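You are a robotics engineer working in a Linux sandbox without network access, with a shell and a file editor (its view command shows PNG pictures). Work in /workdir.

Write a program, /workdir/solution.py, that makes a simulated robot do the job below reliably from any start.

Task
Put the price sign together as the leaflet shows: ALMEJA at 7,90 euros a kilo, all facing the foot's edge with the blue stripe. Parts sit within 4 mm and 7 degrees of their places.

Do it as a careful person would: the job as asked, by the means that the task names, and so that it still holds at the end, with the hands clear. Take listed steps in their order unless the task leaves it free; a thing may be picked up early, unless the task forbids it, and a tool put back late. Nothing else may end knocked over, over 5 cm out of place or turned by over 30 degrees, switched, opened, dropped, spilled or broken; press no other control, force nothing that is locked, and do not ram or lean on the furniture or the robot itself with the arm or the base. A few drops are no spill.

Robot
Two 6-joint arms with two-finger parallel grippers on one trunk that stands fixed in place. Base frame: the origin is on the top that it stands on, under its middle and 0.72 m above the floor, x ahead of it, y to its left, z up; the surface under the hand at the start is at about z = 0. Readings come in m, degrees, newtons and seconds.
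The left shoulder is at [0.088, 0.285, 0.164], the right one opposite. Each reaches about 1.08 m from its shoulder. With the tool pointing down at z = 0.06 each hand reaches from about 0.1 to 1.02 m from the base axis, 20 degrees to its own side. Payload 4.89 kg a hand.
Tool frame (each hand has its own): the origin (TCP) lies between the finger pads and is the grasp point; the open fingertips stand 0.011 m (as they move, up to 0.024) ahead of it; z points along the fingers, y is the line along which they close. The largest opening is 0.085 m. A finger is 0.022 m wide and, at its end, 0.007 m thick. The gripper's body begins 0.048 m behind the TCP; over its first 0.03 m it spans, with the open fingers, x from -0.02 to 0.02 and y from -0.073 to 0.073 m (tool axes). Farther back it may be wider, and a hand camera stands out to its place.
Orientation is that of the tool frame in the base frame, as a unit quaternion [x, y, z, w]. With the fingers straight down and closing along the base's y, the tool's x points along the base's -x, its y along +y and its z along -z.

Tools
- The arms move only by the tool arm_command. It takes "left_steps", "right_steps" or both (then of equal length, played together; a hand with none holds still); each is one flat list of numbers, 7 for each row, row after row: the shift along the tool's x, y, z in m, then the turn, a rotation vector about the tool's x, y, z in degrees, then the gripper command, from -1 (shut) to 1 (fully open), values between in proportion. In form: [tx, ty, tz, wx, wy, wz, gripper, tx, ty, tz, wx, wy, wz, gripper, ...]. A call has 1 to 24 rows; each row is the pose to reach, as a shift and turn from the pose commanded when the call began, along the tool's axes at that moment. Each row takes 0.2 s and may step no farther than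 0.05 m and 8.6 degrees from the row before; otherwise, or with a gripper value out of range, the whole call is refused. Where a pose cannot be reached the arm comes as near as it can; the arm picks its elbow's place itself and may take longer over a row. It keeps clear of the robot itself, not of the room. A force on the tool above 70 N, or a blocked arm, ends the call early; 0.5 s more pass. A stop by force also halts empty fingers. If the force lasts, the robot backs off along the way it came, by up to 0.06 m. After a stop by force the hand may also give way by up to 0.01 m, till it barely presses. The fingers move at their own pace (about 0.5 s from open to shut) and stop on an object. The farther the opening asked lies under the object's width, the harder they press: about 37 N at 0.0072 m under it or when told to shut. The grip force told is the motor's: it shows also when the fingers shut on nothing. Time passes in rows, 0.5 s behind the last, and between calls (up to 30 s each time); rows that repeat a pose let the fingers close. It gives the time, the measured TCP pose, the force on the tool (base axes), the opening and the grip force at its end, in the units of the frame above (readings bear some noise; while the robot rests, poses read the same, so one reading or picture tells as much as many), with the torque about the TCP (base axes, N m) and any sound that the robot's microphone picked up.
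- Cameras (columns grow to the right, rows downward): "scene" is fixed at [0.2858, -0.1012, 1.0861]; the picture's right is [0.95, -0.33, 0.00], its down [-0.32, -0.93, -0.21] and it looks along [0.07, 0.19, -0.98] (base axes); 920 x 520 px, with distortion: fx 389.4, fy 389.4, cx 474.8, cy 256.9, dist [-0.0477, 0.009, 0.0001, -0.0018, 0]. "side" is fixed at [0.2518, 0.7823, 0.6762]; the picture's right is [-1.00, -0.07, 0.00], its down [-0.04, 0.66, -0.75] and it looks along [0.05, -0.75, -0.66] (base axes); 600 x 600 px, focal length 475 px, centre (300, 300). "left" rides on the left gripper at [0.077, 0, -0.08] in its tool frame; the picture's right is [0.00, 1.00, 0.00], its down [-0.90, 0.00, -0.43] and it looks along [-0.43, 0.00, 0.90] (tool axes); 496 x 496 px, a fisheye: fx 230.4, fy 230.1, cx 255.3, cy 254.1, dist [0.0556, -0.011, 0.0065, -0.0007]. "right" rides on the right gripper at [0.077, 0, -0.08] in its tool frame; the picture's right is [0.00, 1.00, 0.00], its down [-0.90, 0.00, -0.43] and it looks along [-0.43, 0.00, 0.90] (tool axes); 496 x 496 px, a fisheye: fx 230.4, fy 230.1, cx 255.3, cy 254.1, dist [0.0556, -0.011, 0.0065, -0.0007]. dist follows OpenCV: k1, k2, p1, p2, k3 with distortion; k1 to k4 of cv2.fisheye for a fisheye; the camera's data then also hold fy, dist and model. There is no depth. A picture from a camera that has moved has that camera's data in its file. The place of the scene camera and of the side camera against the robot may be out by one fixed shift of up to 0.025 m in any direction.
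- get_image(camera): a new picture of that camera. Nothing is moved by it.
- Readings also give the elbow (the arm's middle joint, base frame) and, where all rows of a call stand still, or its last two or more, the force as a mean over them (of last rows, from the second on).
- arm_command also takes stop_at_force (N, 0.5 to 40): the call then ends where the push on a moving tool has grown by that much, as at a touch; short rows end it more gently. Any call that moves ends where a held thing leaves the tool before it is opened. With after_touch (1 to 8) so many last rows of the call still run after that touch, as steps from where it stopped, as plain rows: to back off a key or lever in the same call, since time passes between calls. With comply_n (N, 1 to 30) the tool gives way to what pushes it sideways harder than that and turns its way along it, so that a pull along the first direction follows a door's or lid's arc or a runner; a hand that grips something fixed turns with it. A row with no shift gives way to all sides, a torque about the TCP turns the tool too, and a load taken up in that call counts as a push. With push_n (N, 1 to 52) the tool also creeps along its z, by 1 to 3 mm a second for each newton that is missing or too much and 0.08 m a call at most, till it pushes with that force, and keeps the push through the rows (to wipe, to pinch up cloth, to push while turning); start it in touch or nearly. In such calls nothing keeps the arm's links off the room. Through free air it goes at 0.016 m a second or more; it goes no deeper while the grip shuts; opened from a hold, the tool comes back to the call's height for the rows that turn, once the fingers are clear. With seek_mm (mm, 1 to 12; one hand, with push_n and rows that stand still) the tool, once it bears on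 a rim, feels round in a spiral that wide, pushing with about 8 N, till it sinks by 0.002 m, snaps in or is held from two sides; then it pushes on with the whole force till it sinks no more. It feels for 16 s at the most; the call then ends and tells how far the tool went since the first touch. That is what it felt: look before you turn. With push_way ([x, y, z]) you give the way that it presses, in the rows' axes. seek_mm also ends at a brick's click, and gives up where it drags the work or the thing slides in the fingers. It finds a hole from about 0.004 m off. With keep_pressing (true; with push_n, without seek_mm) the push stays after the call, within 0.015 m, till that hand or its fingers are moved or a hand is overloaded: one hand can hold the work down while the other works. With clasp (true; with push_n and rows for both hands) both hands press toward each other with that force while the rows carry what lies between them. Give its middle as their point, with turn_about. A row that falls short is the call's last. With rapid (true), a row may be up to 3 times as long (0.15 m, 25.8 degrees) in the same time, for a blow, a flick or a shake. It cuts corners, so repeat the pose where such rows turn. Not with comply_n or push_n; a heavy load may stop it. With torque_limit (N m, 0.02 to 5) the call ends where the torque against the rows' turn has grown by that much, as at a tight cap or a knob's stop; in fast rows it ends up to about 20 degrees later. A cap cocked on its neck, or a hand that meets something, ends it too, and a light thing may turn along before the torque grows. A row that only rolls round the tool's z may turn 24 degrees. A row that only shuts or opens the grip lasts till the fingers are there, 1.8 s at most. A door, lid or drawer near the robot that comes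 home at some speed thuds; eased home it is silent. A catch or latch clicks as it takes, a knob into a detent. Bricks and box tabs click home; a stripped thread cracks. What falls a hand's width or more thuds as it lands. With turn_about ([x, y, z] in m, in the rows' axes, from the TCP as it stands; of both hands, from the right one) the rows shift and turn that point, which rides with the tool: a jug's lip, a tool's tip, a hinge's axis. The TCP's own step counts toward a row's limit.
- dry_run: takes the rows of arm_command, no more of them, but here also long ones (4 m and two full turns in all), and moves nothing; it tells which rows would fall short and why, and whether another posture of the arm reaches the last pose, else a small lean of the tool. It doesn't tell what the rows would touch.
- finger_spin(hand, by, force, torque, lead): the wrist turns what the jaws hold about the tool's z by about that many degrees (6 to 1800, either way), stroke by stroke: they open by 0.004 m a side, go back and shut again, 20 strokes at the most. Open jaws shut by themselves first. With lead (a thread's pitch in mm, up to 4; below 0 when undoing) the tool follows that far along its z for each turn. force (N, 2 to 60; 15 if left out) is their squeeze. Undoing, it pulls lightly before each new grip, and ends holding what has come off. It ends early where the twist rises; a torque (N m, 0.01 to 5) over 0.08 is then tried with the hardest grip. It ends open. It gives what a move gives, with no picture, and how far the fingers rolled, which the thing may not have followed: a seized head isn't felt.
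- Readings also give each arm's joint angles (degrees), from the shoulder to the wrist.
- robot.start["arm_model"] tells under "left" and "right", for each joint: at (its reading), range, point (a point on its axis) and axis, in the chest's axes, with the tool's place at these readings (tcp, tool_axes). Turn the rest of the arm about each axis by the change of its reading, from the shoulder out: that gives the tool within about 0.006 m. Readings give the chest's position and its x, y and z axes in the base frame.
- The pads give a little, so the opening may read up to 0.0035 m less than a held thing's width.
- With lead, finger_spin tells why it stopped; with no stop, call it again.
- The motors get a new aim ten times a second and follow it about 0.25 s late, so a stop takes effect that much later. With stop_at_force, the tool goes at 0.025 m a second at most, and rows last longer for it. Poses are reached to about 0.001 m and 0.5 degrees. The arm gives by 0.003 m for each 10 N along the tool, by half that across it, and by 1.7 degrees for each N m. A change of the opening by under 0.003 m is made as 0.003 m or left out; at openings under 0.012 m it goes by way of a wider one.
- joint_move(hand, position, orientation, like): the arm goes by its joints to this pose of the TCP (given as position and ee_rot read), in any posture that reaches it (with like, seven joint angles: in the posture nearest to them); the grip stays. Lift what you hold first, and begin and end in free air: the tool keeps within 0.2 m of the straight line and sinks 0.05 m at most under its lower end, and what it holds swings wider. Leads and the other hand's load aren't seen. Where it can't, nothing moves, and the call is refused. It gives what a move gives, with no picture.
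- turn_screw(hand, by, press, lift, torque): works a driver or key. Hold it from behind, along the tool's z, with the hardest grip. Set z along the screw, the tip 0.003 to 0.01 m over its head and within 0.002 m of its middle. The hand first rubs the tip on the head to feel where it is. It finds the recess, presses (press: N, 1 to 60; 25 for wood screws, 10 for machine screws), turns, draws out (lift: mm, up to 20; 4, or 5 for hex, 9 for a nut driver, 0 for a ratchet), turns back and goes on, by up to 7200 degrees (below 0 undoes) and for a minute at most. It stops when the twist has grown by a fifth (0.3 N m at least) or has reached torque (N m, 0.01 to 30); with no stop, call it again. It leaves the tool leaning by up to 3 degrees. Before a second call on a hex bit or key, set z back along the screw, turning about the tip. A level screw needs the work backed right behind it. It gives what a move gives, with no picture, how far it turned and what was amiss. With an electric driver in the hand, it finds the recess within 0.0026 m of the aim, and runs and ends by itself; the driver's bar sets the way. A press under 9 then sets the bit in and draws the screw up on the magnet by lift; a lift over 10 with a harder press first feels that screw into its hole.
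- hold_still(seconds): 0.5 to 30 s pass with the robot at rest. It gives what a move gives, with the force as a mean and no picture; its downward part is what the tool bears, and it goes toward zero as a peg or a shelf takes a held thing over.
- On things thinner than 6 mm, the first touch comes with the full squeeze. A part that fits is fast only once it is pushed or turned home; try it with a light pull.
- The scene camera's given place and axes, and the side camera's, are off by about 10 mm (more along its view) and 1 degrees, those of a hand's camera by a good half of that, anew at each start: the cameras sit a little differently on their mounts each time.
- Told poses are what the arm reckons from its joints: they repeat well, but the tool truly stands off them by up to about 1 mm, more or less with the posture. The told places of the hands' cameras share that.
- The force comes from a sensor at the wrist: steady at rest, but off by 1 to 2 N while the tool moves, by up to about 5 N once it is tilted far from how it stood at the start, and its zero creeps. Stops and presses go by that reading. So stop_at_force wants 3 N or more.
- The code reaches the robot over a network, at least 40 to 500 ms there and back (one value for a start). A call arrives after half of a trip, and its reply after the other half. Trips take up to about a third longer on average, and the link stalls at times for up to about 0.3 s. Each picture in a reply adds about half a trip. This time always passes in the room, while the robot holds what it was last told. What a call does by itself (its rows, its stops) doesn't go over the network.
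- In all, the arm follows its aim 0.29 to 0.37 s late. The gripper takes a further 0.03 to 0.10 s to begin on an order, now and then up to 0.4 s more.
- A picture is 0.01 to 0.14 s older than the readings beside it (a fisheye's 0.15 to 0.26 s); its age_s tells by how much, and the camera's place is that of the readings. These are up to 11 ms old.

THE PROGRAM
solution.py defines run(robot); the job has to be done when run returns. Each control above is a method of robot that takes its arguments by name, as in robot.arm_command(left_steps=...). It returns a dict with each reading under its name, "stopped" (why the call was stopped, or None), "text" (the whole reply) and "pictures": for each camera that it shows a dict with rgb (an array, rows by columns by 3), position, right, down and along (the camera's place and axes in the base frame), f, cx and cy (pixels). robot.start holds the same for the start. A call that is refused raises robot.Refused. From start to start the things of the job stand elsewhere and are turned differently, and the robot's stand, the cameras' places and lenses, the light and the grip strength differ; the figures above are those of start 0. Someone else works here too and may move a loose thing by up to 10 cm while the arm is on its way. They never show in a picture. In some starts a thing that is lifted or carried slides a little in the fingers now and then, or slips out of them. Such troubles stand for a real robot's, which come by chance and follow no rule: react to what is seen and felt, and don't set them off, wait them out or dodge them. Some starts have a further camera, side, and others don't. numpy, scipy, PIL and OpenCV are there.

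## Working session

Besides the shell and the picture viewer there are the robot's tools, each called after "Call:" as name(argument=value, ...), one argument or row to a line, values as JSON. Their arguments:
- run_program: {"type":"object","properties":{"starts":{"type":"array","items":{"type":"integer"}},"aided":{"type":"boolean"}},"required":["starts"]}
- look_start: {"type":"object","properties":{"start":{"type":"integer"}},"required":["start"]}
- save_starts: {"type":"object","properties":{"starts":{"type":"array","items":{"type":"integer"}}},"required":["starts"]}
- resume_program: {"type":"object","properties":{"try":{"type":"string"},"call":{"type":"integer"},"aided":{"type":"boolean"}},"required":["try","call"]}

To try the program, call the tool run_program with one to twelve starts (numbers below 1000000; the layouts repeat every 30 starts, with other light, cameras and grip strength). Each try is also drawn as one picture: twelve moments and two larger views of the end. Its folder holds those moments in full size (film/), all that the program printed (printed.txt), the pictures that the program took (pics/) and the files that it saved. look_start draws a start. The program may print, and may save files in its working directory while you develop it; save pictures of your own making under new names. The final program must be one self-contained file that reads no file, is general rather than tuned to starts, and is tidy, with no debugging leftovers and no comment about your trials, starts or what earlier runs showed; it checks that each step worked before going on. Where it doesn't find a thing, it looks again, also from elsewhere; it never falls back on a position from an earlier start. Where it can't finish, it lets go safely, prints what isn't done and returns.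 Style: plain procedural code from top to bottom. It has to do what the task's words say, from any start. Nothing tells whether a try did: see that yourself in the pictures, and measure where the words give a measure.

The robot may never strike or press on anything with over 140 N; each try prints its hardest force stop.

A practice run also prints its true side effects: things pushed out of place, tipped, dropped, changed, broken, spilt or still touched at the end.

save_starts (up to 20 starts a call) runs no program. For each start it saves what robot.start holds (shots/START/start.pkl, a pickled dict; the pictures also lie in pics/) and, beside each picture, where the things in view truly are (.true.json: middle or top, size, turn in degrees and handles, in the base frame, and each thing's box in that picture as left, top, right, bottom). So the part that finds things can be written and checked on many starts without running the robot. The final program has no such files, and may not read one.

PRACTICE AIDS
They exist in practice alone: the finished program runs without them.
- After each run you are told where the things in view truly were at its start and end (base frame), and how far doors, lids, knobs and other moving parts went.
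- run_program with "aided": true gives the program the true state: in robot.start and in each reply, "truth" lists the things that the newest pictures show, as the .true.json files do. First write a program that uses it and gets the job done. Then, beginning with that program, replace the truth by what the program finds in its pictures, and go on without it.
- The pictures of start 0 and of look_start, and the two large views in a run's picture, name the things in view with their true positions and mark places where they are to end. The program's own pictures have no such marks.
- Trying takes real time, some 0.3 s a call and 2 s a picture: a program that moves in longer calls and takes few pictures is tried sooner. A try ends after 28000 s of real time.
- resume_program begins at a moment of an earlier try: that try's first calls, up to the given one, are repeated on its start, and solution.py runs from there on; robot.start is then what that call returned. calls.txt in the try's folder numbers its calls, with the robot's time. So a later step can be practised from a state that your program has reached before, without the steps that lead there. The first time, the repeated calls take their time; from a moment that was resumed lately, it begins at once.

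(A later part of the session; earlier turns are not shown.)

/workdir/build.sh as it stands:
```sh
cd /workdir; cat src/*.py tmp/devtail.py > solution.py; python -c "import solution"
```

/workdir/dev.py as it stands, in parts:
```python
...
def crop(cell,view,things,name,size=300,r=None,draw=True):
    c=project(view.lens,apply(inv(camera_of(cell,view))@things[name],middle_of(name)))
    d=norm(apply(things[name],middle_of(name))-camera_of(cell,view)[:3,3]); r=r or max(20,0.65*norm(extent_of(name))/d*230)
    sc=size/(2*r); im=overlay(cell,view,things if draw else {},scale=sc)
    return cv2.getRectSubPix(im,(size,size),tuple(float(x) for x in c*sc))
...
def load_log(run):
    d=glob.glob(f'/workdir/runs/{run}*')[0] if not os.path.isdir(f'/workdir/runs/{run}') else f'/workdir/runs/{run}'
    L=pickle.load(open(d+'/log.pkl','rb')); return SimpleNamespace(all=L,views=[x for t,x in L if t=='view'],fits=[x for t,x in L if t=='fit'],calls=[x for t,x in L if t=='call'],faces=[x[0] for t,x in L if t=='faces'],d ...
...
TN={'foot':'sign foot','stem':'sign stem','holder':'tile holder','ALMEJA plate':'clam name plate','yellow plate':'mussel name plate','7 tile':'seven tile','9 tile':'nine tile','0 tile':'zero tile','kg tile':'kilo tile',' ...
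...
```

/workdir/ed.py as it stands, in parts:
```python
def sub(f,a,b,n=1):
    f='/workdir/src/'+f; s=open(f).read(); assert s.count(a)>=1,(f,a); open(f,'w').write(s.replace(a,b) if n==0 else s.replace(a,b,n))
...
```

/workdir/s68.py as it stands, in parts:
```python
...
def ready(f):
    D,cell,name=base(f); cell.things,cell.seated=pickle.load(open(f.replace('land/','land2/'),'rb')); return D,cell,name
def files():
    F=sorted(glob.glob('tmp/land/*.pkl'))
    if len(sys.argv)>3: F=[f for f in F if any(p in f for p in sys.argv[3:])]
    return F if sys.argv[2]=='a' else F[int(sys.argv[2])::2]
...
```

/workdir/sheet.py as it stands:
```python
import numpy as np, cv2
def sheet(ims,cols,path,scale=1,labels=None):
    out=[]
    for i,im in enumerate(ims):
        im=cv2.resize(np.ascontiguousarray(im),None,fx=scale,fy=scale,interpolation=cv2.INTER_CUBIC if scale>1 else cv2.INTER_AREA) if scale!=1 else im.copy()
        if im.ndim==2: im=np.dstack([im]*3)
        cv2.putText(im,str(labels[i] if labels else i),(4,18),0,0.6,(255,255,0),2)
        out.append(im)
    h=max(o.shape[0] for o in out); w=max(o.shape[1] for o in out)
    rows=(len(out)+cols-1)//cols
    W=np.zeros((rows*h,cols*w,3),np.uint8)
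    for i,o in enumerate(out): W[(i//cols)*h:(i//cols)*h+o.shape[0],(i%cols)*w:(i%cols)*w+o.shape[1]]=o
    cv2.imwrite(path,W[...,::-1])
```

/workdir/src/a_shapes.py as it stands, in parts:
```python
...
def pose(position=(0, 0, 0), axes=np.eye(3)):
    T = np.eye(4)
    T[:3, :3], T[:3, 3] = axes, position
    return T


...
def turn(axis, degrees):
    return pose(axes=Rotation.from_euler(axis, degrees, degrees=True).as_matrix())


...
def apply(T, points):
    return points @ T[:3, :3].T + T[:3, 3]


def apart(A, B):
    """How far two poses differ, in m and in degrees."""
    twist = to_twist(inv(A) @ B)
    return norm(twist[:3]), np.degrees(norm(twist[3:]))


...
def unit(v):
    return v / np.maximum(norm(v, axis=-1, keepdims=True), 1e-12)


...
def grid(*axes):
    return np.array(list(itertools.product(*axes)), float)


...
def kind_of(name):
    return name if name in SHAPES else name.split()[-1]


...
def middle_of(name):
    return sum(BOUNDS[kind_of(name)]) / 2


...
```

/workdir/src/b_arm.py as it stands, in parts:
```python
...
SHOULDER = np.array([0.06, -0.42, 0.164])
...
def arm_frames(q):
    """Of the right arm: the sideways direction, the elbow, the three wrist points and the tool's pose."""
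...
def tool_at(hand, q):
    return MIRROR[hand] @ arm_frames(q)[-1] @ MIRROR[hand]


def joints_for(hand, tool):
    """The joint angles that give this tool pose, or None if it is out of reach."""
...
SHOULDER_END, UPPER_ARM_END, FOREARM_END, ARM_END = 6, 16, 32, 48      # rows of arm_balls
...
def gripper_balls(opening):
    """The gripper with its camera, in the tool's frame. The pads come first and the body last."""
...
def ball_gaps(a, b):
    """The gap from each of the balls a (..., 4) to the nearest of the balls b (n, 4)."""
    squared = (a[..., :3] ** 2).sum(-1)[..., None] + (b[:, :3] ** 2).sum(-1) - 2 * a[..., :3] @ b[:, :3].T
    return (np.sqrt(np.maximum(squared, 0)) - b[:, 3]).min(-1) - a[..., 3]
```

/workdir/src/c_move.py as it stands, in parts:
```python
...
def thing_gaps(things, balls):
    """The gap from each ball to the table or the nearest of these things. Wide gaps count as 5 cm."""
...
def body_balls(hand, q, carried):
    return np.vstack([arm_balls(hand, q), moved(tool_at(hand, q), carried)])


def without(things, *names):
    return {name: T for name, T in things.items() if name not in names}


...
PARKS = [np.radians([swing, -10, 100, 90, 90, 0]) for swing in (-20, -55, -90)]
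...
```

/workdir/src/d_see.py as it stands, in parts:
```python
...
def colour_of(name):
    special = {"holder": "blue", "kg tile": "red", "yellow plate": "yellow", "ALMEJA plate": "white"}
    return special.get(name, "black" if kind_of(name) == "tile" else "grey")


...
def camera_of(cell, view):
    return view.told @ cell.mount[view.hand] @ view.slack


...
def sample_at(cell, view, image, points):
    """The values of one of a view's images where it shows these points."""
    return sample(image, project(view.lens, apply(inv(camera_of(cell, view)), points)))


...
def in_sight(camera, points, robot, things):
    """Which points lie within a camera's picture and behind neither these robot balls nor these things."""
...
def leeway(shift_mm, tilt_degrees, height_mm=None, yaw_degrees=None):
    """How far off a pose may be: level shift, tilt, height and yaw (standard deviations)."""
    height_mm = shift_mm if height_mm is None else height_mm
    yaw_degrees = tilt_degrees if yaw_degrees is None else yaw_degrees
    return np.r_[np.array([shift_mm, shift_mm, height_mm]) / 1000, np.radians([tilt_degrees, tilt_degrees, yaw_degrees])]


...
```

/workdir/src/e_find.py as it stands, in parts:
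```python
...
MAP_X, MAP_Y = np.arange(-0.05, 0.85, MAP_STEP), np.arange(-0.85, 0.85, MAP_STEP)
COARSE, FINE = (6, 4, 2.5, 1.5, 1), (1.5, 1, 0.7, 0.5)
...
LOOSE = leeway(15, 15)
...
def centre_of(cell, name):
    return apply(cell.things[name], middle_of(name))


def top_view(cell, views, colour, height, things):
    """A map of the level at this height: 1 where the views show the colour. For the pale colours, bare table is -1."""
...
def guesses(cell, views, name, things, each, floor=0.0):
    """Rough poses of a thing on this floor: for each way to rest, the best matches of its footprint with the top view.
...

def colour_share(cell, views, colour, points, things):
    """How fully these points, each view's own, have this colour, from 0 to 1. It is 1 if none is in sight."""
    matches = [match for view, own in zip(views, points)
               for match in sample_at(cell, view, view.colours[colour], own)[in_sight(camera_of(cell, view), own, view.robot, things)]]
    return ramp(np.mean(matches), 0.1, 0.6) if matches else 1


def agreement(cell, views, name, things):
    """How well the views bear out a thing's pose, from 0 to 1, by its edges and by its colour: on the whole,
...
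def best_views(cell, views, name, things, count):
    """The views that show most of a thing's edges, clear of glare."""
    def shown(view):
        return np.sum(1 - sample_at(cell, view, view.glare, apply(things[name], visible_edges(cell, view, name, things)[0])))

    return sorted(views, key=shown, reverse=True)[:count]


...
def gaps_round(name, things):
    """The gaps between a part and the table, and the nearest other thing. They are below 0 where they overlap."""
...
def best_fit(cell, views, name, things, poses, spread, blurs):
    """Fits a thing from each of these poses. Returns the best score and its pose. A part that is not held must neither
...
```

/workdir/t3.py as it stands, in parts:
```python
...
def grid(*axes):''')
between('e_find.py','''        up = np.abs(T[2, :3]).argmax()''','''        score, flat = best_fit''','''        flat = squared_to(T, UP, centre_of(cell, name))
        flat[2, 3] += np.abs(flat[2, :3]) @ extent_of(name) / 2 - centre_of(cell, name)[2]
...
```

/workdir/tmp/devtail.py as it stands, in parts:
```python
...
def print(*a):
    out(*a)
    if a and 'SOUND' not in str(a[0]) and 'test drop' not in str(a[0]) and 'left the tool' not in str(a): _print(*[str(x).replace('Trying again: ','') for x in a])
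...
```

```bash
cd /workdir && sh build.sh && cat src/b_arm.py && sed -n 88,260p src/c_move.py
```

```text
# ---------------------------------------------------------------- the robot
# The left arm is the mirror image of the right one. Bodies are sets of balls: rows of x, y, z, radius.

MIRROR = {"left": np.diag([1.0, -1, 1, 1]), "right": np.eye(4)}
SHOULDER = np.array([0.06, -0.42, 0.164])
UPPER_ARM, FOREARM, WRIST_OFFSET, WRIST_LINK, TOOL_LENGTH = 0.425, 0.392, 0.134, 0.100, 0.242
JOINT_LOW = np.radians([-120, -85, 12, -55, 22, -168])
JOINT_HIGH = np.radians([120, 100, 158, 262, 158, 168])
FULL_OPENING = 0.085
CAMERA_ON_TOOL = pose((0.077, 0, -0.08), np.array([[0, 1, 0], [-0.9023, 0, -0.431], [-0.431, 0, 0.9023]]).T)
TOOL_DOWN = turn("y", 180)


def arm_frames(q):
    """Of the right arm: the sideways direction, the elbow, the three wrist points and the tool's pose."""
    ahead, side = np.array([np.cos(q[0]), np.sin(q[0]), 0]), np.array([-np.sin(q[0]), np.cos(q[0]), 0])
    upper, fore, wrist = (np.sin(a) * ahead + np.cos(a) * UP for a in (q[1], q[1] + q[2], q[1] + q[2] - q[3]))
    link = np.cross(side, wrist)
    elbow = SHOULDER + UPPER_ARM * upper
    first = elbow + FOREARM * fore
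    second = first + WRIST_OFFSET * side
    third = second + WRIST_LINK * link
    z = np.cos(q[4]) * side - np.sin(q[4]) * wrist
    x = -np.cos(q[5]) * link - np.sin(q[5]) * np.cross(z, link)
    return side, elbow, first, second, third, pose(third + TOOL_LENGTH * z, np.c_[x, np.cross(z, x), z])


def tool_at(hand, q):
    return MIRROR[hand] @ arm_frames(q)[-1] @ MIRROR[hand]


def joints_for(hand, tool):
    """The joint angles that give this tool pose, or None if it is out of reach."""
    T = MIRROR[hand] @ tool @ MIRROR[hand]
    x, z = T[:3, 0], T[:3, 2]
    third = T[:3, 3] - TOOL_LENGTH * z - SHOULDER
    radius = np.hypot(third[0], third[1])
    if radius < WRIST_OFFSET + 0.03:
        return None
    swing = np.arctan2(third[1], third[0]) - np.arcsin(WRIST_OFFSET / radius)
    ahead, side = np.array([np.cos(swing), np.sin(swing), 0]), np.array([-np.sin(swing), np.cos(swing), 0])
    pitch = np.arctan2(-z @ ahead, -z[2])
    link = np.cos(pitch) * ahead - np.sin(pitch) * UP
    first = third - WRIST_LINK * link
    out, high = first @ ahead, first[2]
    bend = np.arccos(np.clip((out ** 2 + high ** 2 - UPPER_ARM ** 2 - FOREARM ** 2) / (2 * UPPER_ARM * FOREARM), -1, 1))
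    lift = np.arctan2(out, high) - np.arctan2(FOREARM * np.sin(bend), UPPER_ARM + FOREARM * np.cos(bend))
    q = np.array([swing, lift, bend, lift + bend - pitch, np.arccos(np.clip(z @ side, -1, 1)),
                  np.arctan2(np.cross(x, link) @ z, -link @ x)])
    return q if np.all((q > JOINT_LOW) & (q < JOINT_HIGH)) else None


def strain(q):
    """A cost for a posture that is near a joint's limit, or has the wrist over on the other arm's side."""
    margins = np.minimum(q - JOINT_LOW, JOINT_HIGH - q)
    return np.maximum(0.3 - margins, 0).sum() + 2 * max(arm_frames(q)[4][1], 0)


def rod(start, end, radius, count):
    return np.c_[np.linspace(start, end, count), np.full(count, radius)]


def moved(T, balls):
    return np.c_[apply(T, balls[:, :3]), balls[:, 3]]


def arm_balls(hand, q):
    """The arm from its shoulder to its flange."""
    side, elbow, first, second, third, tool = arm_frames(q)
    link, z = (third - second) / WRIST_LINK, tool[:3, 2]
    return moved(MIRROR[hand], np.vstack([
        rod(SHOULDER + 0.05 * side, SHOULDER + 0.165 * side, 0.078, 5),
        rod(SHOULDER + 0.138 * side, elbow + 0.138 * side, 0.068, 11),
        rod(elbow - 0.005 * side, elbow + 0.165 * side, 0.072, 5),
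        rod(elbow + 0.007 * side, first + 0.007 * side, 0.047, 11),
        rod(first - 0.02 * side, second, 0.047, 6),
        rod(second - 0.03 * link, third, 0.047, 5),
        rod(third - 0.03 * z, third + 0.085 * z, 0.045, 5)]))


SHOULDER_END, UPPER_ARM_END, FOREARM_END, ARM_END = 6, 16, 32, 48      # rows of arm_balls
BASE_BALLS = {hand: moved(MIRROR[hand], np.vstack([rod(SHOULDER * [1, 1, 0], SHOULDER * [1, 1, 0.3], 0.078, 2),
                                                   rod(SHOULDER * [1, 1, 0.6], SHOULDER * [1, 1, 1.15], 0.066, 3)]))
              for hand in HANDS}
MAST_BALLS = np.vstack([rod((0, 0, 0), (0.005, 0, 0.1), 0.056, 4), rod((-0.02, 0, 0.14), (-0.12, 0, 0.9), 0.05, 16)])


def fingertip(opening):
    """How far the fingertips stand ahead of the TCP at this opening."""
    return np.sqrt(0.057 ** 2 - (opening / 2 - 0.0052) ** 2) - 0.0323


def gripper_balls(opening):
    """The gripper with its camera, in the tool's frame. The pads come first and the body last."""
    y, tip = opening / 2, fingertip(opening)
    spread = opening / FULL_OPENING
    knuckle = (0.055 + 0.010 * spread ** 0.7, -0.060 - 0.025 * spread)
    pad = np.c_[grid(np.linspace(-0.008, 0.008, 4), [y + 0.0035], tip - np.linspace(0.003, 0.034, 6)), np.full(24, 0.0035)]
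    finger = np.vstack([rod((x, y + 0.007, tip - 0.012), (x, y + 0.007, tip - 0.036), 0.0065, 4) for x in (-0.003, 0.003)]
                       + [rod((x, y + 0.010, tip - 0.046), (x, 0.014, -0.075), 0.009, 5) for x in (-0.0105, 0.0105)]
                       + [rod((x, y + 0.023, tip - 0.049), (x, *knuckle), 0.010, 5) for x in (-0.006, 0.006)])
    body = np.vstack([rod((0, -0.008, -0.068), (0, 0.008, -0.068), 0.021, 2),
                      rod((0, -0.028, -0.085), (0, 0.028, -0.085), 0.022, 3),
                      rod((0, 0, -0.118), (0, 0, -0.16), 0.041, 3),
                      rod((-0.042, 0, -0.096), (-0.042, 0, -0.108), 0.023, 2),
                      rod((0.045, 0, -0.115), (0.065, 0, -0.104), 0.012, 2),
                      [[0.083, 0, -0.094, 0.024]]])
    return np.vstack([pad, pad * [1, -1, 1, 1], finger, finger * [1, -1, 1, 1], body])


PAD_BALLS, BODY_BALLS = 48, 13


def part_balls(name):
    """Balls that fill a part, in its own frame."""
    balls = []
    for low, high in BULKS[kind_of(name)]:
        radius = np.min(high - low) / 2
        points = grid(*(np.unique(np.linspace(a + radius, b - radius, int((b - a) / 0.014) + 2).round(5))
                        for a, b in zip(low, high)))
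        balls.append(np.c_[points, np.full(len(points), radius)])
    return np.vstack(balls)


def ball_gaps(a, b):
    """The gap from each of the balls a (..., 4) to the nearest of the balls b (n, 4)."""
    squared = (a[..., :3] ** 2).sum(-1)[..., None] + (b[:, :3] ** 2).sum(-1) - 2 * a[..., :3] @ b[:, :3].T
    return (np.sqrt(np.maximum(squared, 0)) - b[:, 3]).min(-1) - a[..., 3]
    play(cell, hand, [cell.tool[hand]] * 3)


def thing_gaps(things, balls):
    """The gap from each ball to the table or the nearest of these things. Wide gaps count as 5 cm."""
    gaps = np.minimum(balls[..., 2] - balls[..., 3], 0.05)
    for name, T in things.items():
        boxes, points = BULKS[kind_of(name)], apply(inv(T), balls[..., :3])
        near = box_distance([(np.min(boxes, axis=(0, 1)), np.max(boxes, axis=(0, 1)))], points) - balls[..., 3] < gaps
        if near.any():
            gaps[near] = np.minimum(gaps[near], box_distance(boxes, points[near]) - balls[near][:, 3])
    return gaps


def hand_balls(cell, hand):
    """The gripper and what it holds, in the tool's frame."""
    balls = gripper_balls(cell.width[hand])
    if hand in cell.held:
        name, in_tool = cell.held[hand]
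        balls = np.vstack([balls, moved(in_tool, part_balls(name))])
    return balls


def body_balls(hand, q, carried):
    return np.vstack([arm_balls(hand, q), moved(tool_at(hand, q), carried)])


def without(things, *names):
    return {name: T for name, T in things.items() if name not in names}


def arm_gaps(hand, configurations, carried, things, other_arm):
    """For each configuration, each ball's gap to the things, the table and the rest of the robot."""
    balls = np.array([body_balls(hand, q, carried) for q in configurations])
    gaps = np.minimum(thing_gaps(things, balls), ball_gaps(balls, np.vstack([MAST_BALLS, BASE_BALLS[OTHER[hand]], other_arm])))
    for row, own in zip(gaps, balls):
        near_end = np.vstack([own[:UPPER_ARM_END], BASE_BALLS[hand]])
        row[FOREARM_END:] = np.minimum(row[FOREARM_END:], ball_gaps(own[FOREARM_END:], near_end))
        row[ARM_END:] = np.minimum(row[ARM_END:], ball_gaps(own[ARM_END:], own[UPPER_ARM_END:FOREARM_END]))
    # The shoulder's balls are oversized, since the robot keeps its other hand that far off.
    gaps[:, :SHOULDER_END] += 0.033
    return gaps


def in_hands(cell):
    return [name for name, _ in cell.held.values()]


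def resting(cell):
    return without(cell.things, *in_hands(cell))


def gaps_now(cell, hand, configurations):
    """Each ball's gap in these configurations, as things stand."""
    other = OTHER[hand]
    return arm_gaps(hand, configurations, hand_balls(cell, hand), resting(cell),
                    body_balls(other, cell.joints[other], hand_balls(cell, other)))


def rows_between(hand, start, end):
    """How many rows it takes at full pace to go from one configuration straight to another."""
    tools = [tool_at(hand, q) for q in np.linspace(start, end, 9)]
    return 8 * max(max(distance / 0.042, angle / 7.5) for distance, angle in map(apart, tools, tools[1:]))


PARKS = [np.radians([swing, -10, 100, 90, 90, 0]) for swing in (-20, -55, -90)]
PARK_OVER_TABLE = np.radians([5, -15, 112, 97, 90, 0])


def over_table(points):
    return np.all((points[..., 0] < 0.62) & (np.abs(points[..., 1]) < 0.46))


def find_route(cell, hand, goal, margin):
    """The corners of a free way in joint space from here to the goal configuration, or None."""
    start = cell.joints[hand]
    needed = np.minimum(margin, gaps_now(cell, hand, [start, goal]).min(0) - 0.002)

    def free(a, b):
        way = np.linspace(a, b, 4 + 2 * int(rows_between(hand, a, b)))
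        return all(np.all(gaps_now(cell, hand, way[k::4]) > needed) for k in (2, 0, 1, 3))

    def raised(q, height):
        T = tool_at(hand, q)
        higher = joints_for(hand, shift(z=height - T[2, 3]) @ T) if T[2, 3] < height - 0.01 else None
        return [] if higher is None else [higher]

    near = apart(tool_at(hand, start), tool_at(hand, goal))[0] < 0.1
    for height in [0] * int(near) + [0.2, 0.28, 0.36]:
        corners = [start, *raised(start, height), *raised(goal, height), goal]
        if all(map(free, corners, corners[1:])):
            return corners

    # Grow a tree of ways from either end, till both reach the same configuration.
    vias = [via for q in (start, goal) for height in (0.2, 0.3, 0.4) for via in raised(q, height)] + PARKS
    vias += [centre + cell.random.normal(0, spread, 6) for spread in np.linspace(0.15, 0.7, 50)
             for centre in (start, goal, (start + goal) / 2)]
    trees = [[start]], [[goal]]
    for via in np.clip(vias, JOINT_LOW + 0.02, JOINT_HIGH - 0.02):
        place = tool_at(hand, via)[:3, 3]
        allowed = place[0] > 0.05 and place[2] < 0.65 and (hand not in cell.held or over_table(place))
        if allowed and np.all(gaps_now(cell, hand, [via]) > needed):
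            ways = []
            for tree in trees:
                nearest = sorted(tree, key=lambda way: norm(way[-1] - via) + 0.4 * len(way))[:2]
                ways += itertools.islice((way + [via] for way in nearest if free(way[-1], via)), 1)
                tree += [way for way in ways[-1:] if way[0] is tree[0][0]]
            if len(ways) == 2:
                return ways[0] + ways[1][-2::-1]
    return None


def try_travel(cell, hand, goal, margin=0.02):
    """Takes the tool to this pose, round whatever is in the way. Tells whether it got there."""
    q = joints_for(hand, goal)
    if q is not None and np.abs(q - cell.joints[hand]).max() < 0.004:
        return True
    corners = None if q is None else find_route(cell, hand, q, margin)
    if corners is None:
        return False
    path = [tool_at(hand, a + (b - a) * fraction) for a, b in zip(corners, corners[1:])
            for fraction in eased(rows_between(hand, a, b))]
    if play(cell, hand, path + path[-1:] * 2):
        raise Lost(f"the {hand} hand was stopped on its way")
    return close_to(cell.tool[hand], goal, 0.006, 3)


def parking(cell, hand):
    return tool_at(hand, PARK_OVER_TABLE if hand in cell.held else PARKS[0])


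def travel(cell, hand, goal):
    """Takes the tool to this pose. If need be the other arm gets out of the way, and the way is a narrow one."""
    other = OTHER[hand]
    for aside in [] if other in cell.held else PARKS[::2]:
        if try_travel(cell, hand, goal):
            return
        try_travel(cell, other, tool_at(other, aside))
    if not try_travel(cell, hand, goal) and not try_travel(cell, hand, goal, 0.007):
        raise Lost(f"there is no free way for the {hand} hand")


def park(cell, hand):
    travel(cell, hand, parking(cell, hand))


def go_to(cell, hand, goal, then=()):
    """Travels to a pose, with the other arm out of the way there and at the poses that are to follow."""
    other, carried = OTHER[hand], hand_balls(cell, hand)
    configurations = [q for q in (joints_for(hand, T) for T in [goal, *then]) if q is not None]
    needed = np.vstack([body_balls(hand, q, carried) for q in configurations + [cell.joints[hand]]])
    place = max([cell.joints[other]] + PARKS,
                key=lambda q: min(ball_gaps(needed, body_balls(other, q, hand_balls(cell, other))).min(), 0.03))
    travel(cell, other, tool_at(other, place))
    travel(cell, hand, goal)
```

```bash
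cd /workdir && ls runs/029_start122/pics | tail -4; grep -h "STOP" runs/0*/notes.txt | sed 's/^#[0-9]* //; s/row [0-9]*/row N/' | cut -c1-110 | sort | uniq -c | sort -rn | head -12
```

```text
130_scene.json
130_scene.png
     19 STOP stopped in row N (right hand): the held thing left the tool; the comma
     14 STOP stopped in row N (left hand): the held thing left the tool; the comman
     10 STOP stopped in row N (left hand): the held thing left the tool; the comma
      9 STOP stopped in row N (right hand): the held thing left the tool; the comm
      3 STOP stopped in row N (left hand): the force on the tool passed its limit 
      1 STOP stopped in row N (right hand): the force on the tool passed its limit 
      1 STOP stopped in row N (left hand): the force on the tool passed its limit a
```

```bash
cd /workdir && cat > s70.py <<'EOF'
from dev import *
q=np.radians([-41.6,-96.2,120.3,26.9,54.2,-84.4]); T=pose([0.1287,-0.1123,0.2849],Rotation.from_quat([-0.354,0.883,0.118,0.285]).as_matrix())
print(apart(tool_at('right',q),T)); JOINT_LOW[1]=-3; print(np.degrees(joints_for('right',T)).round(1))
f=arm_frames(q); print('third',f[4].round(3),'radius',np.hypot(*(f[4]-SHOULDER)[:2]))
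b=body_balls('right',q,gripper_balls(0.028)); g=ball_gaps(b,MAST_BALLS); print('mast',g.min(),g.argmin()); 
print('own',ball_gaps(b[FOREARM_END:],np.vstack([b[:UPPER_ARM_END],BASE_BALLS['right']])).min(), 'table',(b[:,2]-b[:,3]).min(),(b[:,2]-b[:,3]).argmin())
import json
for n in ('128','129','115_left','116_right'):
    for p in glob.glob(f'runs/028_start122/pics/{n}*.json'): print(p,json.load(open(p))['position'])
# distribution of lift and wrist radius over logged calls
R=[]
for d in sorted(glob.glob('runs/02[2-7]*')):
    if not os.path.exists(d+'/log.pkl'): continue
    L=load_log(d[5:])
    for v in L.views:
        for h in HANDS:
            q=v['joints'][h]; R.append((np.degrees(q[1]),np.hypot(*(arm_frames(q)[4]-SHOULDER)[:2])))
R=np.array(R); print(len(R),np.percentile(R[:,0],[0,0.1,0.5,1,5]).round(),np.percentile(R[:,1],[0,0.1,0.5,1,5]).round(3))
EOF
python s70.py
```

```text
(np.float64(0.00020607187809966674), np.float64(0.11808010990559835))
[ 59.5 -46.8 141.4 129.6  98.9  13.1]
third [ 0.027 -0.212  0.481] radius 0.2106759511838904
mast 0.005619022832106732 13
own 0.0746455996282529 table 0.046100273824940266 16
runs/028_start122/pics/115_left.json [0.2482, 0.0846, 0.4196]
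runs/028_start122/pics/116_right.json [0.2267, -0.0826, 0.3816]
10206 [-64. -62. -53. -49. -31.] [0.163 0.172 0.199 0.213 0.275]
```

View /workdir/runs/029_start122/pics/130_scene.png

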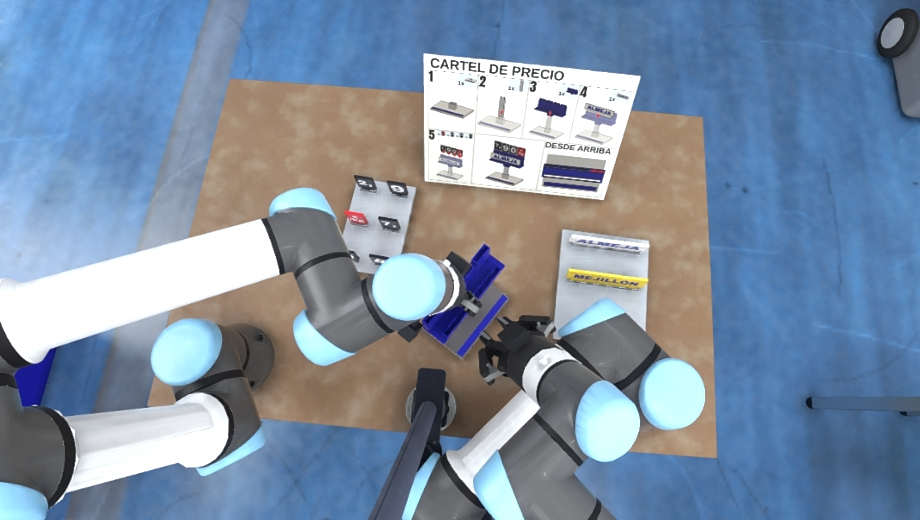

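```bash
cd /workdir && cat src/f_view.py; grep -n "gaps_now\|arm_gaps" src/*.py; cat ed.py
```

```text
# ---------------------------------------------------------------- looking round

# Tool poses whose camera has the origin in the upper middle of its picture, clear of the fingers.
VIEWPOINTS = np.array([turn("z", azimuth) @ turn("x", -90 - elevation) @ shift(z=-distance) @ turn("z", roll)
                       @ turn("x", -aim) @ inv(CAMERA_ON_TOOL)
                       for azimuth, elevation, distance, roll, aim
                       in grid(range(0, 360, 20), (20, 35, 50, 65, 80), (0.16, 0.2, 0.25, 0.31), (0, -45, 45, -90, 90, 180), (0, 22))])
VIEWPOINTS = VIEWPOINTS[VIEWPOINTS[:, 2, 2] < -0.35]


def look_at(cell, hand, name, target, sides, distance=0.16, other_way=()):
    """Takes a picture of a thing round the target point, from a free place as near as can be to one of these
    sides and this distance. The hand stays clear of the other one, also at the poses of other_way."""
    tools = shift(*target) @ VIEWPOINTS
    eyes = (tools @ CAMERA_ON_TOOL)[:, :3, 3] - target
    angles = np.arccos(np.clip(unit(eyes) @ unit(np.array(sides)).T, -1, 1)).min(1)
    costs = angles + 3 * np.maximum(angles - 0.4, 0) + 5 * np.abs(norm(eyes, axis=1) - distance) + 0.4 * (1 + tools[:, 2, 2])
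    reachable = [(cost + 0.15 * np.abs(q - cell.joints[hand]).max() + strain(q), T, q)
                 for cost, T in zip(costs, tools) if (q := joints_for(hand, T)) is not None]
    points = apply(cell.things[name], EDGES[kind_of(name)][:, :3])
    points = points[np.argsort(norm(points - target, axis=1))[:len(points) // 2:3]]
    other = OTHER[hand]
    configurations = [cell.joints[other]] + [q for T in other_way if (q := joints_for(other, T)) is not None]
    other_arm = np.vstack([body_balls(other, q, hand_balls(cell, other)) for q in configurations])
    choices = []
    for cost, T, q in sorted(reachable, key=lambda choice: choice[0]):
        if len(choices) < 40 and arm_gaps(hand, [q], hand_balls(cell, hand), resting(cell), other_arm).min() > 0.022:
            robot = np.vstack([other_arm, body_balls(hand, q, hand_balls(cell, hand)), MAST_BALLS])
            choices.append((cost - 2.5 * in_sight(T @ CAMERA_ON_TOOL, points, robot, resting(cell)).mean(), T))
    for _, T in sorted(choices, key=lambda choice: choice[0])[:24:3]:
        if try_travel(cell, hand, T):
            break
    return look(cell, hand)
src/c_move.py:119:def arm_gaps(hand, configurations, carried, things, other_arm):
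src/c_move.py:140:def gaps_now(cell, hand, configurations):
src/c_move.py:143:    return arm_gaps(hand, configurations, hand_balls(cell, hand), resting(cell),
src/c_move.py:164:    needed = np.minimum(margin, gaps_now(cell, hand, [start, goal]).min(0) - 0.002)
src/c_move.py:168:        return all(np.all(gaps_now(cell, hand, way[k::4]) > needed) for k in (2, 0, 1, 3))
src/c_move.py:189:        if allowed and np.all(gaps_now(cell, hand, [via]) > needed):
src/f_view.py:29:        if len(choices) < 40 and arm_gaps(hand, [q], hand_balls(cell, hand), resting(cell), other_arm).min() > 0.022:
src/g_plan.py:85:                arm_room = min(arm_gaps(hand, joints, wide[-BODY_BALLS:], things, parked[hand]).min(), ball_gaps(balls, parked[hand]).min())
src/g_plan.py:111:            if all(arm_gaps(hand, joints[hand], bodies[hand], things,
def sub(f,a,b,n=1):
    f='/workdir/src/'+f; s=open(f).read(); assert s.count(a)>=1,(f,a); open(f,'w').write(s.replace(a,b) if n==0 else s.replace(a,b,n))
def between(f,a,b,new):
    f='/workdir/src/'+f; s=open(f).read(); i=s.index(a); j=s.index(b,i+1) if b else len(s); open(f,'w').write(s[:i]+new+s[j:])
```

```bash
cd /workdir && python - <<'EOF'
from ed import *
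sub('b_arm.py','''def strain(q):''','''def flip_gap(q):
    """How far the wrist keeps ahead of the zone over the shoulder in which the arm may flip to its other posture."""
    return (arm_frames(q)[4] - SHOULDER)[:2] @ [np.cos(q[0]), np.sin(q[0])] - 0.08


def strain(q):''')
sub('c_move.py','''"""For each configuration, each ball's gap to the things, the table and the rest of the robot."""''','''"""For each configuration, each ball's gap to the things, the table and the rest of the robot, and last the flip gap."""''')
sub('c_move.py','''    gaps[:, :SHOULDER_END] += 0.033
    return gaps
''','''    gaps[:, :SHOULDER_END] += 0.033
    return np.c_[gaps, [flip_gap(q) for q in configurations]]
''')
sub('c_move.py','''"""Each ball's gap in these configurations, as things stand."""''','''"""The arm's gaps in these configurations, as things stand."""''')
EOF
cat > s71.py <<'EOF'
from dev import *
print(flip_gap(np.radians([-41.6,-96.2,120.3,26.9,54.2,-84.4])),flip_gap(np.radians([59.5,-46.8,141.4,129.6,98.9,13.1])),[flip_gap(q).round(2) for q in PARKS])
EOF
python s71.py
export OMP_NUM_THREADS=1
cat > s72.py <<'EOF'
# pictures of landings: python s72.py pattern...
from s68 import *
ims=[];lab=[]
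for p in sys.argv[1:]:
    f=glob.glob(f'tmp/land/*{p}*')[0]; D,cell,name=ready(f); t=D['truth'][TN[name]]; print(p,name,t['centre'],t['yaw'],t.get('tilt'),[k for k in cell.things if 'tile' in k])
    c=np.array(t['centre']); others=without(cell.things,name); cell.things[name]=pose(c)@pose(-middle_of(name))
    pts=c+grid((-.02,0,.02),(-.02,0,.02),[0.008])
    vs=sorted(cell.overview,key=lambda v:norm(camera_of(cell,v)[:3,3]-c)-in_sight(camera_of(cell,v),pts,v.robot,others).mean())[:2]
    ims+=[crop(cell,v,cell.things,name,200,r=50,draw=False) for v in vs]; lab+=[p[4:]]*2
sheet(ims,6,'/workdir/tmp/s.png',1,lab)
EOF
python s72.py 014_start12_373 016_start16_220 019_start8_459 019_start8_534 020_start19_393 021_start11_487 021_start4_365 023_start55_289 024_start55_474
```

```text
-0.24256800548458785 0.08284085812964824 [np.float64(0.34), np.float64(0.34), np.float64(0.34)]
014_start12_373 0 tile [0.174, 0.334, 0.003] 3.0 90 ['tile block', 'kg tile', '2 tile', '4 tile', '9 tile']
016_start16_220 7 tile [0.288, 0.06, 0.037] 78.0 162 ['tile block', 'kg tile', '9 tile', '4 tile', '2 tile', '0 tile']
019_start8_459 9 tile [0.296, -0.068, 0.01] 173.0 90 ['tile block', 'kg tile', '4 tile', '0 tile', '2 tile']
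019_start8_534 0 tile [0.137, 0.06, 0.003] -17.0 90 ['tile block', 'kg tile', '4 tile', '2 tile', '9 tile']
020_start19_393 0 tile [0.194, 0.397, 0.021] -84.0 90 ['tile block', '2 tile', '4 tile', '7 tile', '9 tile']
021_start11_487 kg tile [0.229, 0.267, 0.003] 166.0 90 ['tile block', '4 tile', '2 tile', '7 tile', '9 tile', '0 tile']
021_start4_365 0 tile [0.28, 0.209, 0.044] -91.0 0 ['tile block', '2 tile', '4 tile', '7 tile', '9 tile']
023_start55_289 9 tile [0.293, -0.099, 0.015] -96.0 90 ['tile block', 'kg tile', '4 tile', '2 tile', '0 tile', '7 tile']
024_start55_474 0 tile [0.22, -0.081, 0.029] -85.0 106 ['tile block', 'kg tile', '7 tile', '9 tile']
```

View /workdir/tmp/s.png

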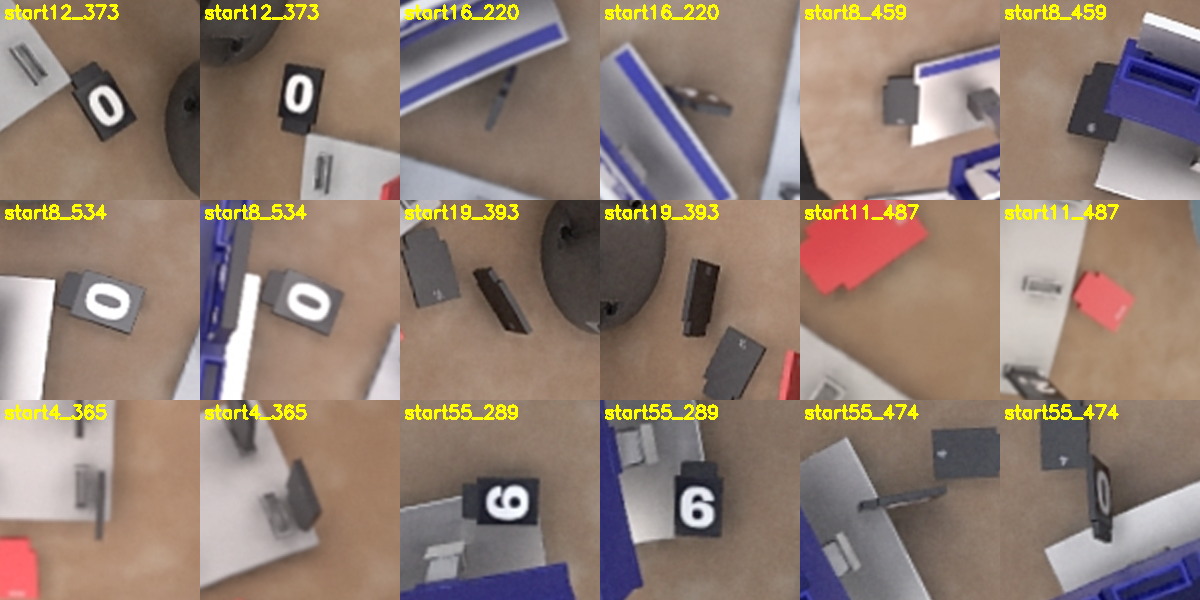

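```bash
cd /workdir && export OMP_NUM_THREADS=1 && cat > s73.py <<'EOF'
from s68 import *
for p in sys.argv[1:]:
    f=glob.glob(f'tmp/land/*{p}*')[0]; D,cell,name=ready(f); t=D['truth'][TN[name]]; c=np.array(t['centre'])
    for k in list(cell.things):
        if k.startswith('unread') and norm(centre_of(cell,k)-c)<0.02: del cell.things[k]
    R=Rotation.random(4000,random_state=0).as_matrix(); R=R[np.abs(np.degrees(np.arccos(R[:,2,2]))-t['tilt'])<8+6*(t['tilt']<20)][:70]
    poses=[pose(c,r)@pose(-middle_of(name)) for r in R]
    s,T=best_fit(cell,cell.overview,name,cell.things,poses,leeway(3,25),COARSE)
    s,T=best_fit(cell,cell.overview,name,cell.things,[T],LOOSE,FINE)
    tr={**cell.things,name:T}; a=agreement(cell,best_views(cell,cell.overview,name,tr,4),name,tr)
    G=guesses(cell,cell.overview,name,cell.things,3)+guesses(cell,cell.overview,name,cell.things,3,0.012)
    dd=[(norm(apply(g,middle_of(name))-c)*1000,min(apart(g@turn('z',h),T)[1] for h in(0,180))) for g in G]
    print(p,'score %.2f raw %.2f'%(s,a.score),'gaps',np.round(gaps_round(name,tr),4),'err',((apply(T,middle_of(name))-c)*1000).round(),'axes z',T[2,:3].round(2),'nearest',np.round(sorted(dd,key=lambda d:d[0]+d[1]/3)[:2]).tolist(),flush=True)
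    pickle.dump(T,open(f.replace('land/','land2/T'),'wb'))
EOF
(python s73.py 020_start19_393 021_start4_365 023_start55_289 024_start55_474 > tmp/p0.txt 2>&1 &); python s73.py 027_start107 027_start91_216 016_start16_220 021_start11_487; sleep 6; cat tmp/p0.txt
```

```text
027_start107 score 0.39 raw 0.39 gaps [ 0.0152 -0.0004] err [ 2.  2. -1.] axes z [ 0.02 -1.    0.08] nearest [[26.0, 11.0], [26.0, 45.0]]
027_start91_216 score 0.50 raw 0.50 gaps [ 0.0135 -0.0009] err [1. 1. 1.] axes z [-0.56 -0.01  0.83] nearest [[7.0, 35.0], [7.0, 35.0]]
016_start16_220 score 0.48 raw 0.50 gaps [-0.      0.0028] err [-1. -1. -0.] axes z [-0.32 -0.01 -0.95] nearest [[2.0, 70.0], [2.0, 70.0]]
021_start11_487 score 0.03 raw 0.04 gaps [-0.005  0.005] err [-0. -1. -1.] axes z [-0.    0.99  0.14] nearest [[5.0, 8.0], [14.0, 9.0]]
020_start19_393 score 0.32 raw 0.32 gaps [0.0022 0.0166] err [0. 0. 2.] axes z [-1.    0.    0.01] nearest [[2.0, 1.0], [13.0, 45.0]]
021_start4_365 score 0.54 raw 0.54 gaps [ 0.0111 -0.0006] err [-0.  1. -0.] axes z [-0.01 -0.01  1.  ] nearest [[232.0, 38.0], [232.0, 38.0]]
023_start55_289 score 0.55 raw 0.55 gaps [ 0.007 -0.004] err [-0. -2. -2.] axes z [ 0.14 -0.99 -0.02] nearest [[20.0, 82.0], [20.0, 82.0]]
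024_start55_474 score 0.42 raw 0.42 gaps [0.0027 0.0012] err [-0. -0.  1.] axes z [-0.97 -0.06 -0.24] nearest [[12.0, 79.0], [12.0, 79.0]]
```

```bash
cd /workdir && export OMP_NUM_THREADS=1 && python - <<'EOF'
from ed import *
sub('e_find.py','''def colour_share(''','''def outline_match(cell, views, name, middles, axes):
    """For many poses of a flat part at once: by how much its colour shows more just inside its outline than just outside."""
    edges = EDGES[kind_of(name)]
    rim = edges[(edges[:, 1] > 0) & (edges[:, 4] == 0)][::5]
    spokes, along = (vectors @ axes.transpose(0, 2, 1) for vectors in ((rim[:, :3] - middle_of(name)) * [1, 0, 1], rim[:, 3:]))
    match = 0
    for view in views:
        across = unit(np.cross(along, middles[:, None] + spokes - camera_of(cell, view)[:3, 3]))
        across *= np.sign((across * spokes).sum(2, keepdims=True))
        inside, outside = (sample_at(cell, view, view.colours[colour_of(name)], middles[:, None] + offsets)
                           for offsets in (0.87 * spokes, spokes + 0.006 * across))
        match += np.maximum(inside - outside, 0).mean(1)
    return match


def tumbled_guesses(cell, views, name, things, count):
    """Rough poses of a flat part in any attitude. Random poses are strewn where its colour shows,
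    and the better ones are varied again and again, as long as that improves their outline's match."""
    heights = np.arange(0.005, 0.06, 0.01)
    showing = np.dstack([top_view(cell, views, colour_of(name), height, things) for height in heights]).ravel() ** 4 + 1e-9
    middles = cell.random.choice(grid(MAP_X, MAP_Y, heights), 6000, p=showing / showing.sum())
    axes = Rotation.random(len(middles), random_state=cell.random).as_matrix()
    matches = np.full(len(middles), -np.inf)
    for spread in np.geomspace(1, 0.15, 30):
        shifts, turns = cell.random.normal(0, spread, (2, len(middles), 3))
        new_middles, new_axes = middles + 0.01 * shifts, axes @ Rotation.from_rotvec(0.4 * turns).as_matrix()
        new_matches = outline_match(cell, views, name, new_middles, new_axes)
        better = (new_matches > matches) & (thing_gaps(things, np.c_[new_middles, np.zeros(len(middles))]) > 0)
        middles[better], axes[better], matches[better] = new_middles[better], new_axes[better], new_matches[better]
        kept = np.argsort(-matches)[:int(0.85 * len(matches)) + 20]
        middles, axes, matches = middles[kept], axes[kept], matches[kept]
    best = [k for k in range(len(middles)) if np.sum(norm(middles[:k] - middles[k], axis=1) < 0.015) < 2][:count]
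    return [pose(middles[k], axes[k]) @ turn("y", over) @ pose(-middle_of(name)) for k in best for over in (0, 90, 180, 270)]


def colour_share(''')
EOF
cat > s74.py <<'EOF'
from s68 import *
for f in files():
    D,cell,name=ready(f); t=D['truth'][TN[name]]; c=np.array(t['centre'])
    for k in list(cell.things):
        if k.startswith('unread') and norm(centre_of(cell,k)-c)<0.02: del cell.things[k]
    t0=time.time(); G=tumbled_guesses(cell,cell.overview,name,cell.things,12); t1=time.time()
    dd=[norm(apply(g,middle_of(name))-c)*1000 for g in G[::4]]
    s,T=best_fit(cell,cell.overview,name,cell.things,G,LOOSE,COARSE[1:]); e=(apply(T,middle_of(name))-c)*1000
    print(f[9:-4],name,np.round(dd).astype(int),'%.2f'%s,e.round(),'tilt %.0f/%s'%(np.degrees(np.arccos(T[2,2])),t.get('tilt')),'%.0f+%.0fs'%(t1-t0,time.time()-t1),'BAD' if norm(e)>6 else '',flush=True)
EOF
H="020_start19_393 021_start4_365 023_start55_289 024_start55_474 027_start107 027_start91_216 016_start16_220 019_start8_459"; echo $H > tmp/hard.txt
(python s74.py x 0 $H > tmp/p0.txt 2>&1 &); python s74.py x 1 $H; sleep 6; cat tmp/p0.txt
```

```text
019_start8_459 9 tile [332 328   1 270   3 325 262 197 260 326 204 310] 0.61 [-36. 329.   3.] tilt 101/90 3+2s BAD
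021_start4_365 0 tile [ 77   9 292  11  74  16 284  80  26 225  90 220] 0.50 [-0.  1.  1.] tilt 0/0 3+2s 
024_start55_474 0 tile [ 72  73 323 275 276 324 290 367 265 303 265] 0.68 [-16.  67. -26.] tilt 88/106 3+1s BAD
027_start91_216 7 tile [  1   1  17  90  90  96  27  84 110  96  92 107] 0.46 [ 1. -1. -1.] tilt 148/37 3+2s 
016_start16_220 7 tile [  4   7 216 146 205 143  20 148 136 202 261 210] 0.51 [-0. -0. -2.] tilt 163/162 3+2s 
020_start19_393 0 tile [468 468  70  71 227 451 629 202 229 206 613  12] 0.33 [-1.  5. 11.] tilt 118/90 3+1s BAD
023_start55_289 9 tile [  3 226   2 227 342  25  30 242  21  21  33  21] 0.58 [131. 184.  31.] tilt 2/90 3+2s BAD
027_start107_219 0 tile [223  37  34 219  24  26   6  24  15 202  27 300] 0.36 [ 2.  3. -5.] tilt 88/87 3+2s BAD
```

```bash
cd /workdir && export OMP_NUM_THREADS=1 && cat > s75.py <<'EOF'
from s68 import *
for f in files():
    D,cell,name=ready(f); t=D['truth'][TN[name]]; c=np.array(t['centre'])
    for k in list(cell.things):
        if k.startswith('unread') and norm(centre_of(cell,k)-c)<0.02: del cell.things[k]
    fT=f.replace('land/','land2/T')
    if not os.path.exists(fT): continue
    T=pickle.load(open(fT,'rb')); G=[T]+tumbled_guesses(cell,cell.overview,name,cell.things,12)[::4]
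    M=np.array([apply(g,middle_of(name)) for g in G]); m=outline_match(cell,cell.overview,name,M,np.array(G)[:,:3,:3])
    tiles={k[:4]:np.array(v['centre']) for k,v in D['truth'].items() if k.endswith('tile')}
    print(f[9:-4],name,[k for k in cell.things if k.endswith('tile')])
    print('   ',' | '.join('%.1f %s'%(a,next((k for k,v in tiles.items() if norm(v-p)<0.02),p.round(2))) for a,p in zip(m,M)),flush=True)
EOF
H=$(cat tmp/hard.txt); (python s75.py x 0 $H > tmp/p0.txt 2>&1 &); python s75.py x 1 $H; sleep 3; cat tmp/p0.txt
```

```text
021_start4_365 0 tile ['2 tile', '4 tile', '7 tile', '9 tile']
    3.1 zero | 3.2 four | 3.2 zero | 3.0 [0.51 0.03 0.04] | 2.9 zero | 2.9 four | 2.9 zero | 2.6 [0.51 0.04 0.05] | 2.6 [0.29 0.14 0.08] | 2.6 [0.28 0.2  0.07] | 2.5 nine | 2.5 [0.29 0.12 0.02] | 2.4 [0.49 0.25 0.03]
024_start55_474 0 tile ['kg tile', '7 tile', '9 tile']
    2.4 zero | 4.4 four | 4.3 four | 3.4 two  | 3.4 nine | 3.3 nine | 3.3 two  | 3.1 [0.46 0.08 0.03] | 3.0 [ 0.29 -0.44  0.03] | 2.9 [0.45 0.05 0.03] | 2.9 [0.43 0.13 0.04] | 2.7 [0.44 0.06 0.04]
027_start91_216 7 tile ['unread 0 tile', 'unread 3 tile', 'kg tile', '4 tile', '0 tile']
    4.0 seve | 4.0 seve | 3.8 seve | 3.5 seve | 3.5 nine | 3.4 nine | 3.4 zero | 3.3 [0.24 0.11 0.02] | 3.2 nine | 3.1 two  | 3.0 two  | 3.0 four | 2.8 two 
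016_start16_220 7 tile ['kg tile', '9 tile', '4 tile', '2 tile', '0 tile']
    3.4 seve | 3.8 seve | 3.7 seve | 3.1 [0.5  0.12 0.05] | 3.0 four | 2.9 zero | 2.9 four | 2.9 seve | 2.7 [0.22 0.19 0.07] | 2.6 four | 2.6 zero | 2.6 [ 0.51 -0.07  0.05] | 2.6 [0.21 0.25 0.02]
020_start19_393 0 tile ['2 tile', '4 tile', '7 tile', '9 tile']
    2.3 zero | 3.9 [0.5  0.04 0.05] | 3.8 [0.5  0.04 0.05] | 3.3 seve | 3.2 seve | 3.0 two  | 2.7 [0.49 0.06 0.07] | 2.6 [-0.05 -0.18  0.01] | 2.5 four | 2.5 [0.38 0.28 0.06] | 2.5 four | 2.4 [-0.04 -0.17  0.02] | 2.4 zero
023_start55_289 9 tile ['kg tile', '4 tile', '2 tile', '0 tile', '7 tile']
    3.7 nine | 3.6 nine | 3.3 two  | 3.2 nine | 3.1 [0.42 0.08 0.06] | 3.0 [ 0.29 -0.44  0.02] | 3.0 [ 0.29 -0.08  0.03] | 3.0 [ 0.32 -0.1   0.03] | 2.8 two  | 2.8 [ 0.29 -0.1   0.04] | 2.8 [ 0.3  -0.08  0.02] | 2.6 [ 0.29 -0.09  0.05] | 2.6 [ 0.31 -0.11  0.03]
027_start107_219 0 tile ['kg tile', '7 tile', '2 tile', '9 tile']
    3.1 zero | 3.0 [0.52 0.08 0.04] | 2.9 [0.34 0.12 0.01] | 2.8 [0.34 0.12 0.01] | 2.7 [0.52 0.09 0.04] | 2.7 [0.3  0.14 0.04] | 2.6 [0.29 0.11 0.01] | 2.5 zero | 2.5 [0.31 0.11 0.  ] | 2.5 zero | 2.4 two  | 2.4 [0.29 0.1  0.03] | 2.4 [ 0.19 -0.15  0.02]
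```

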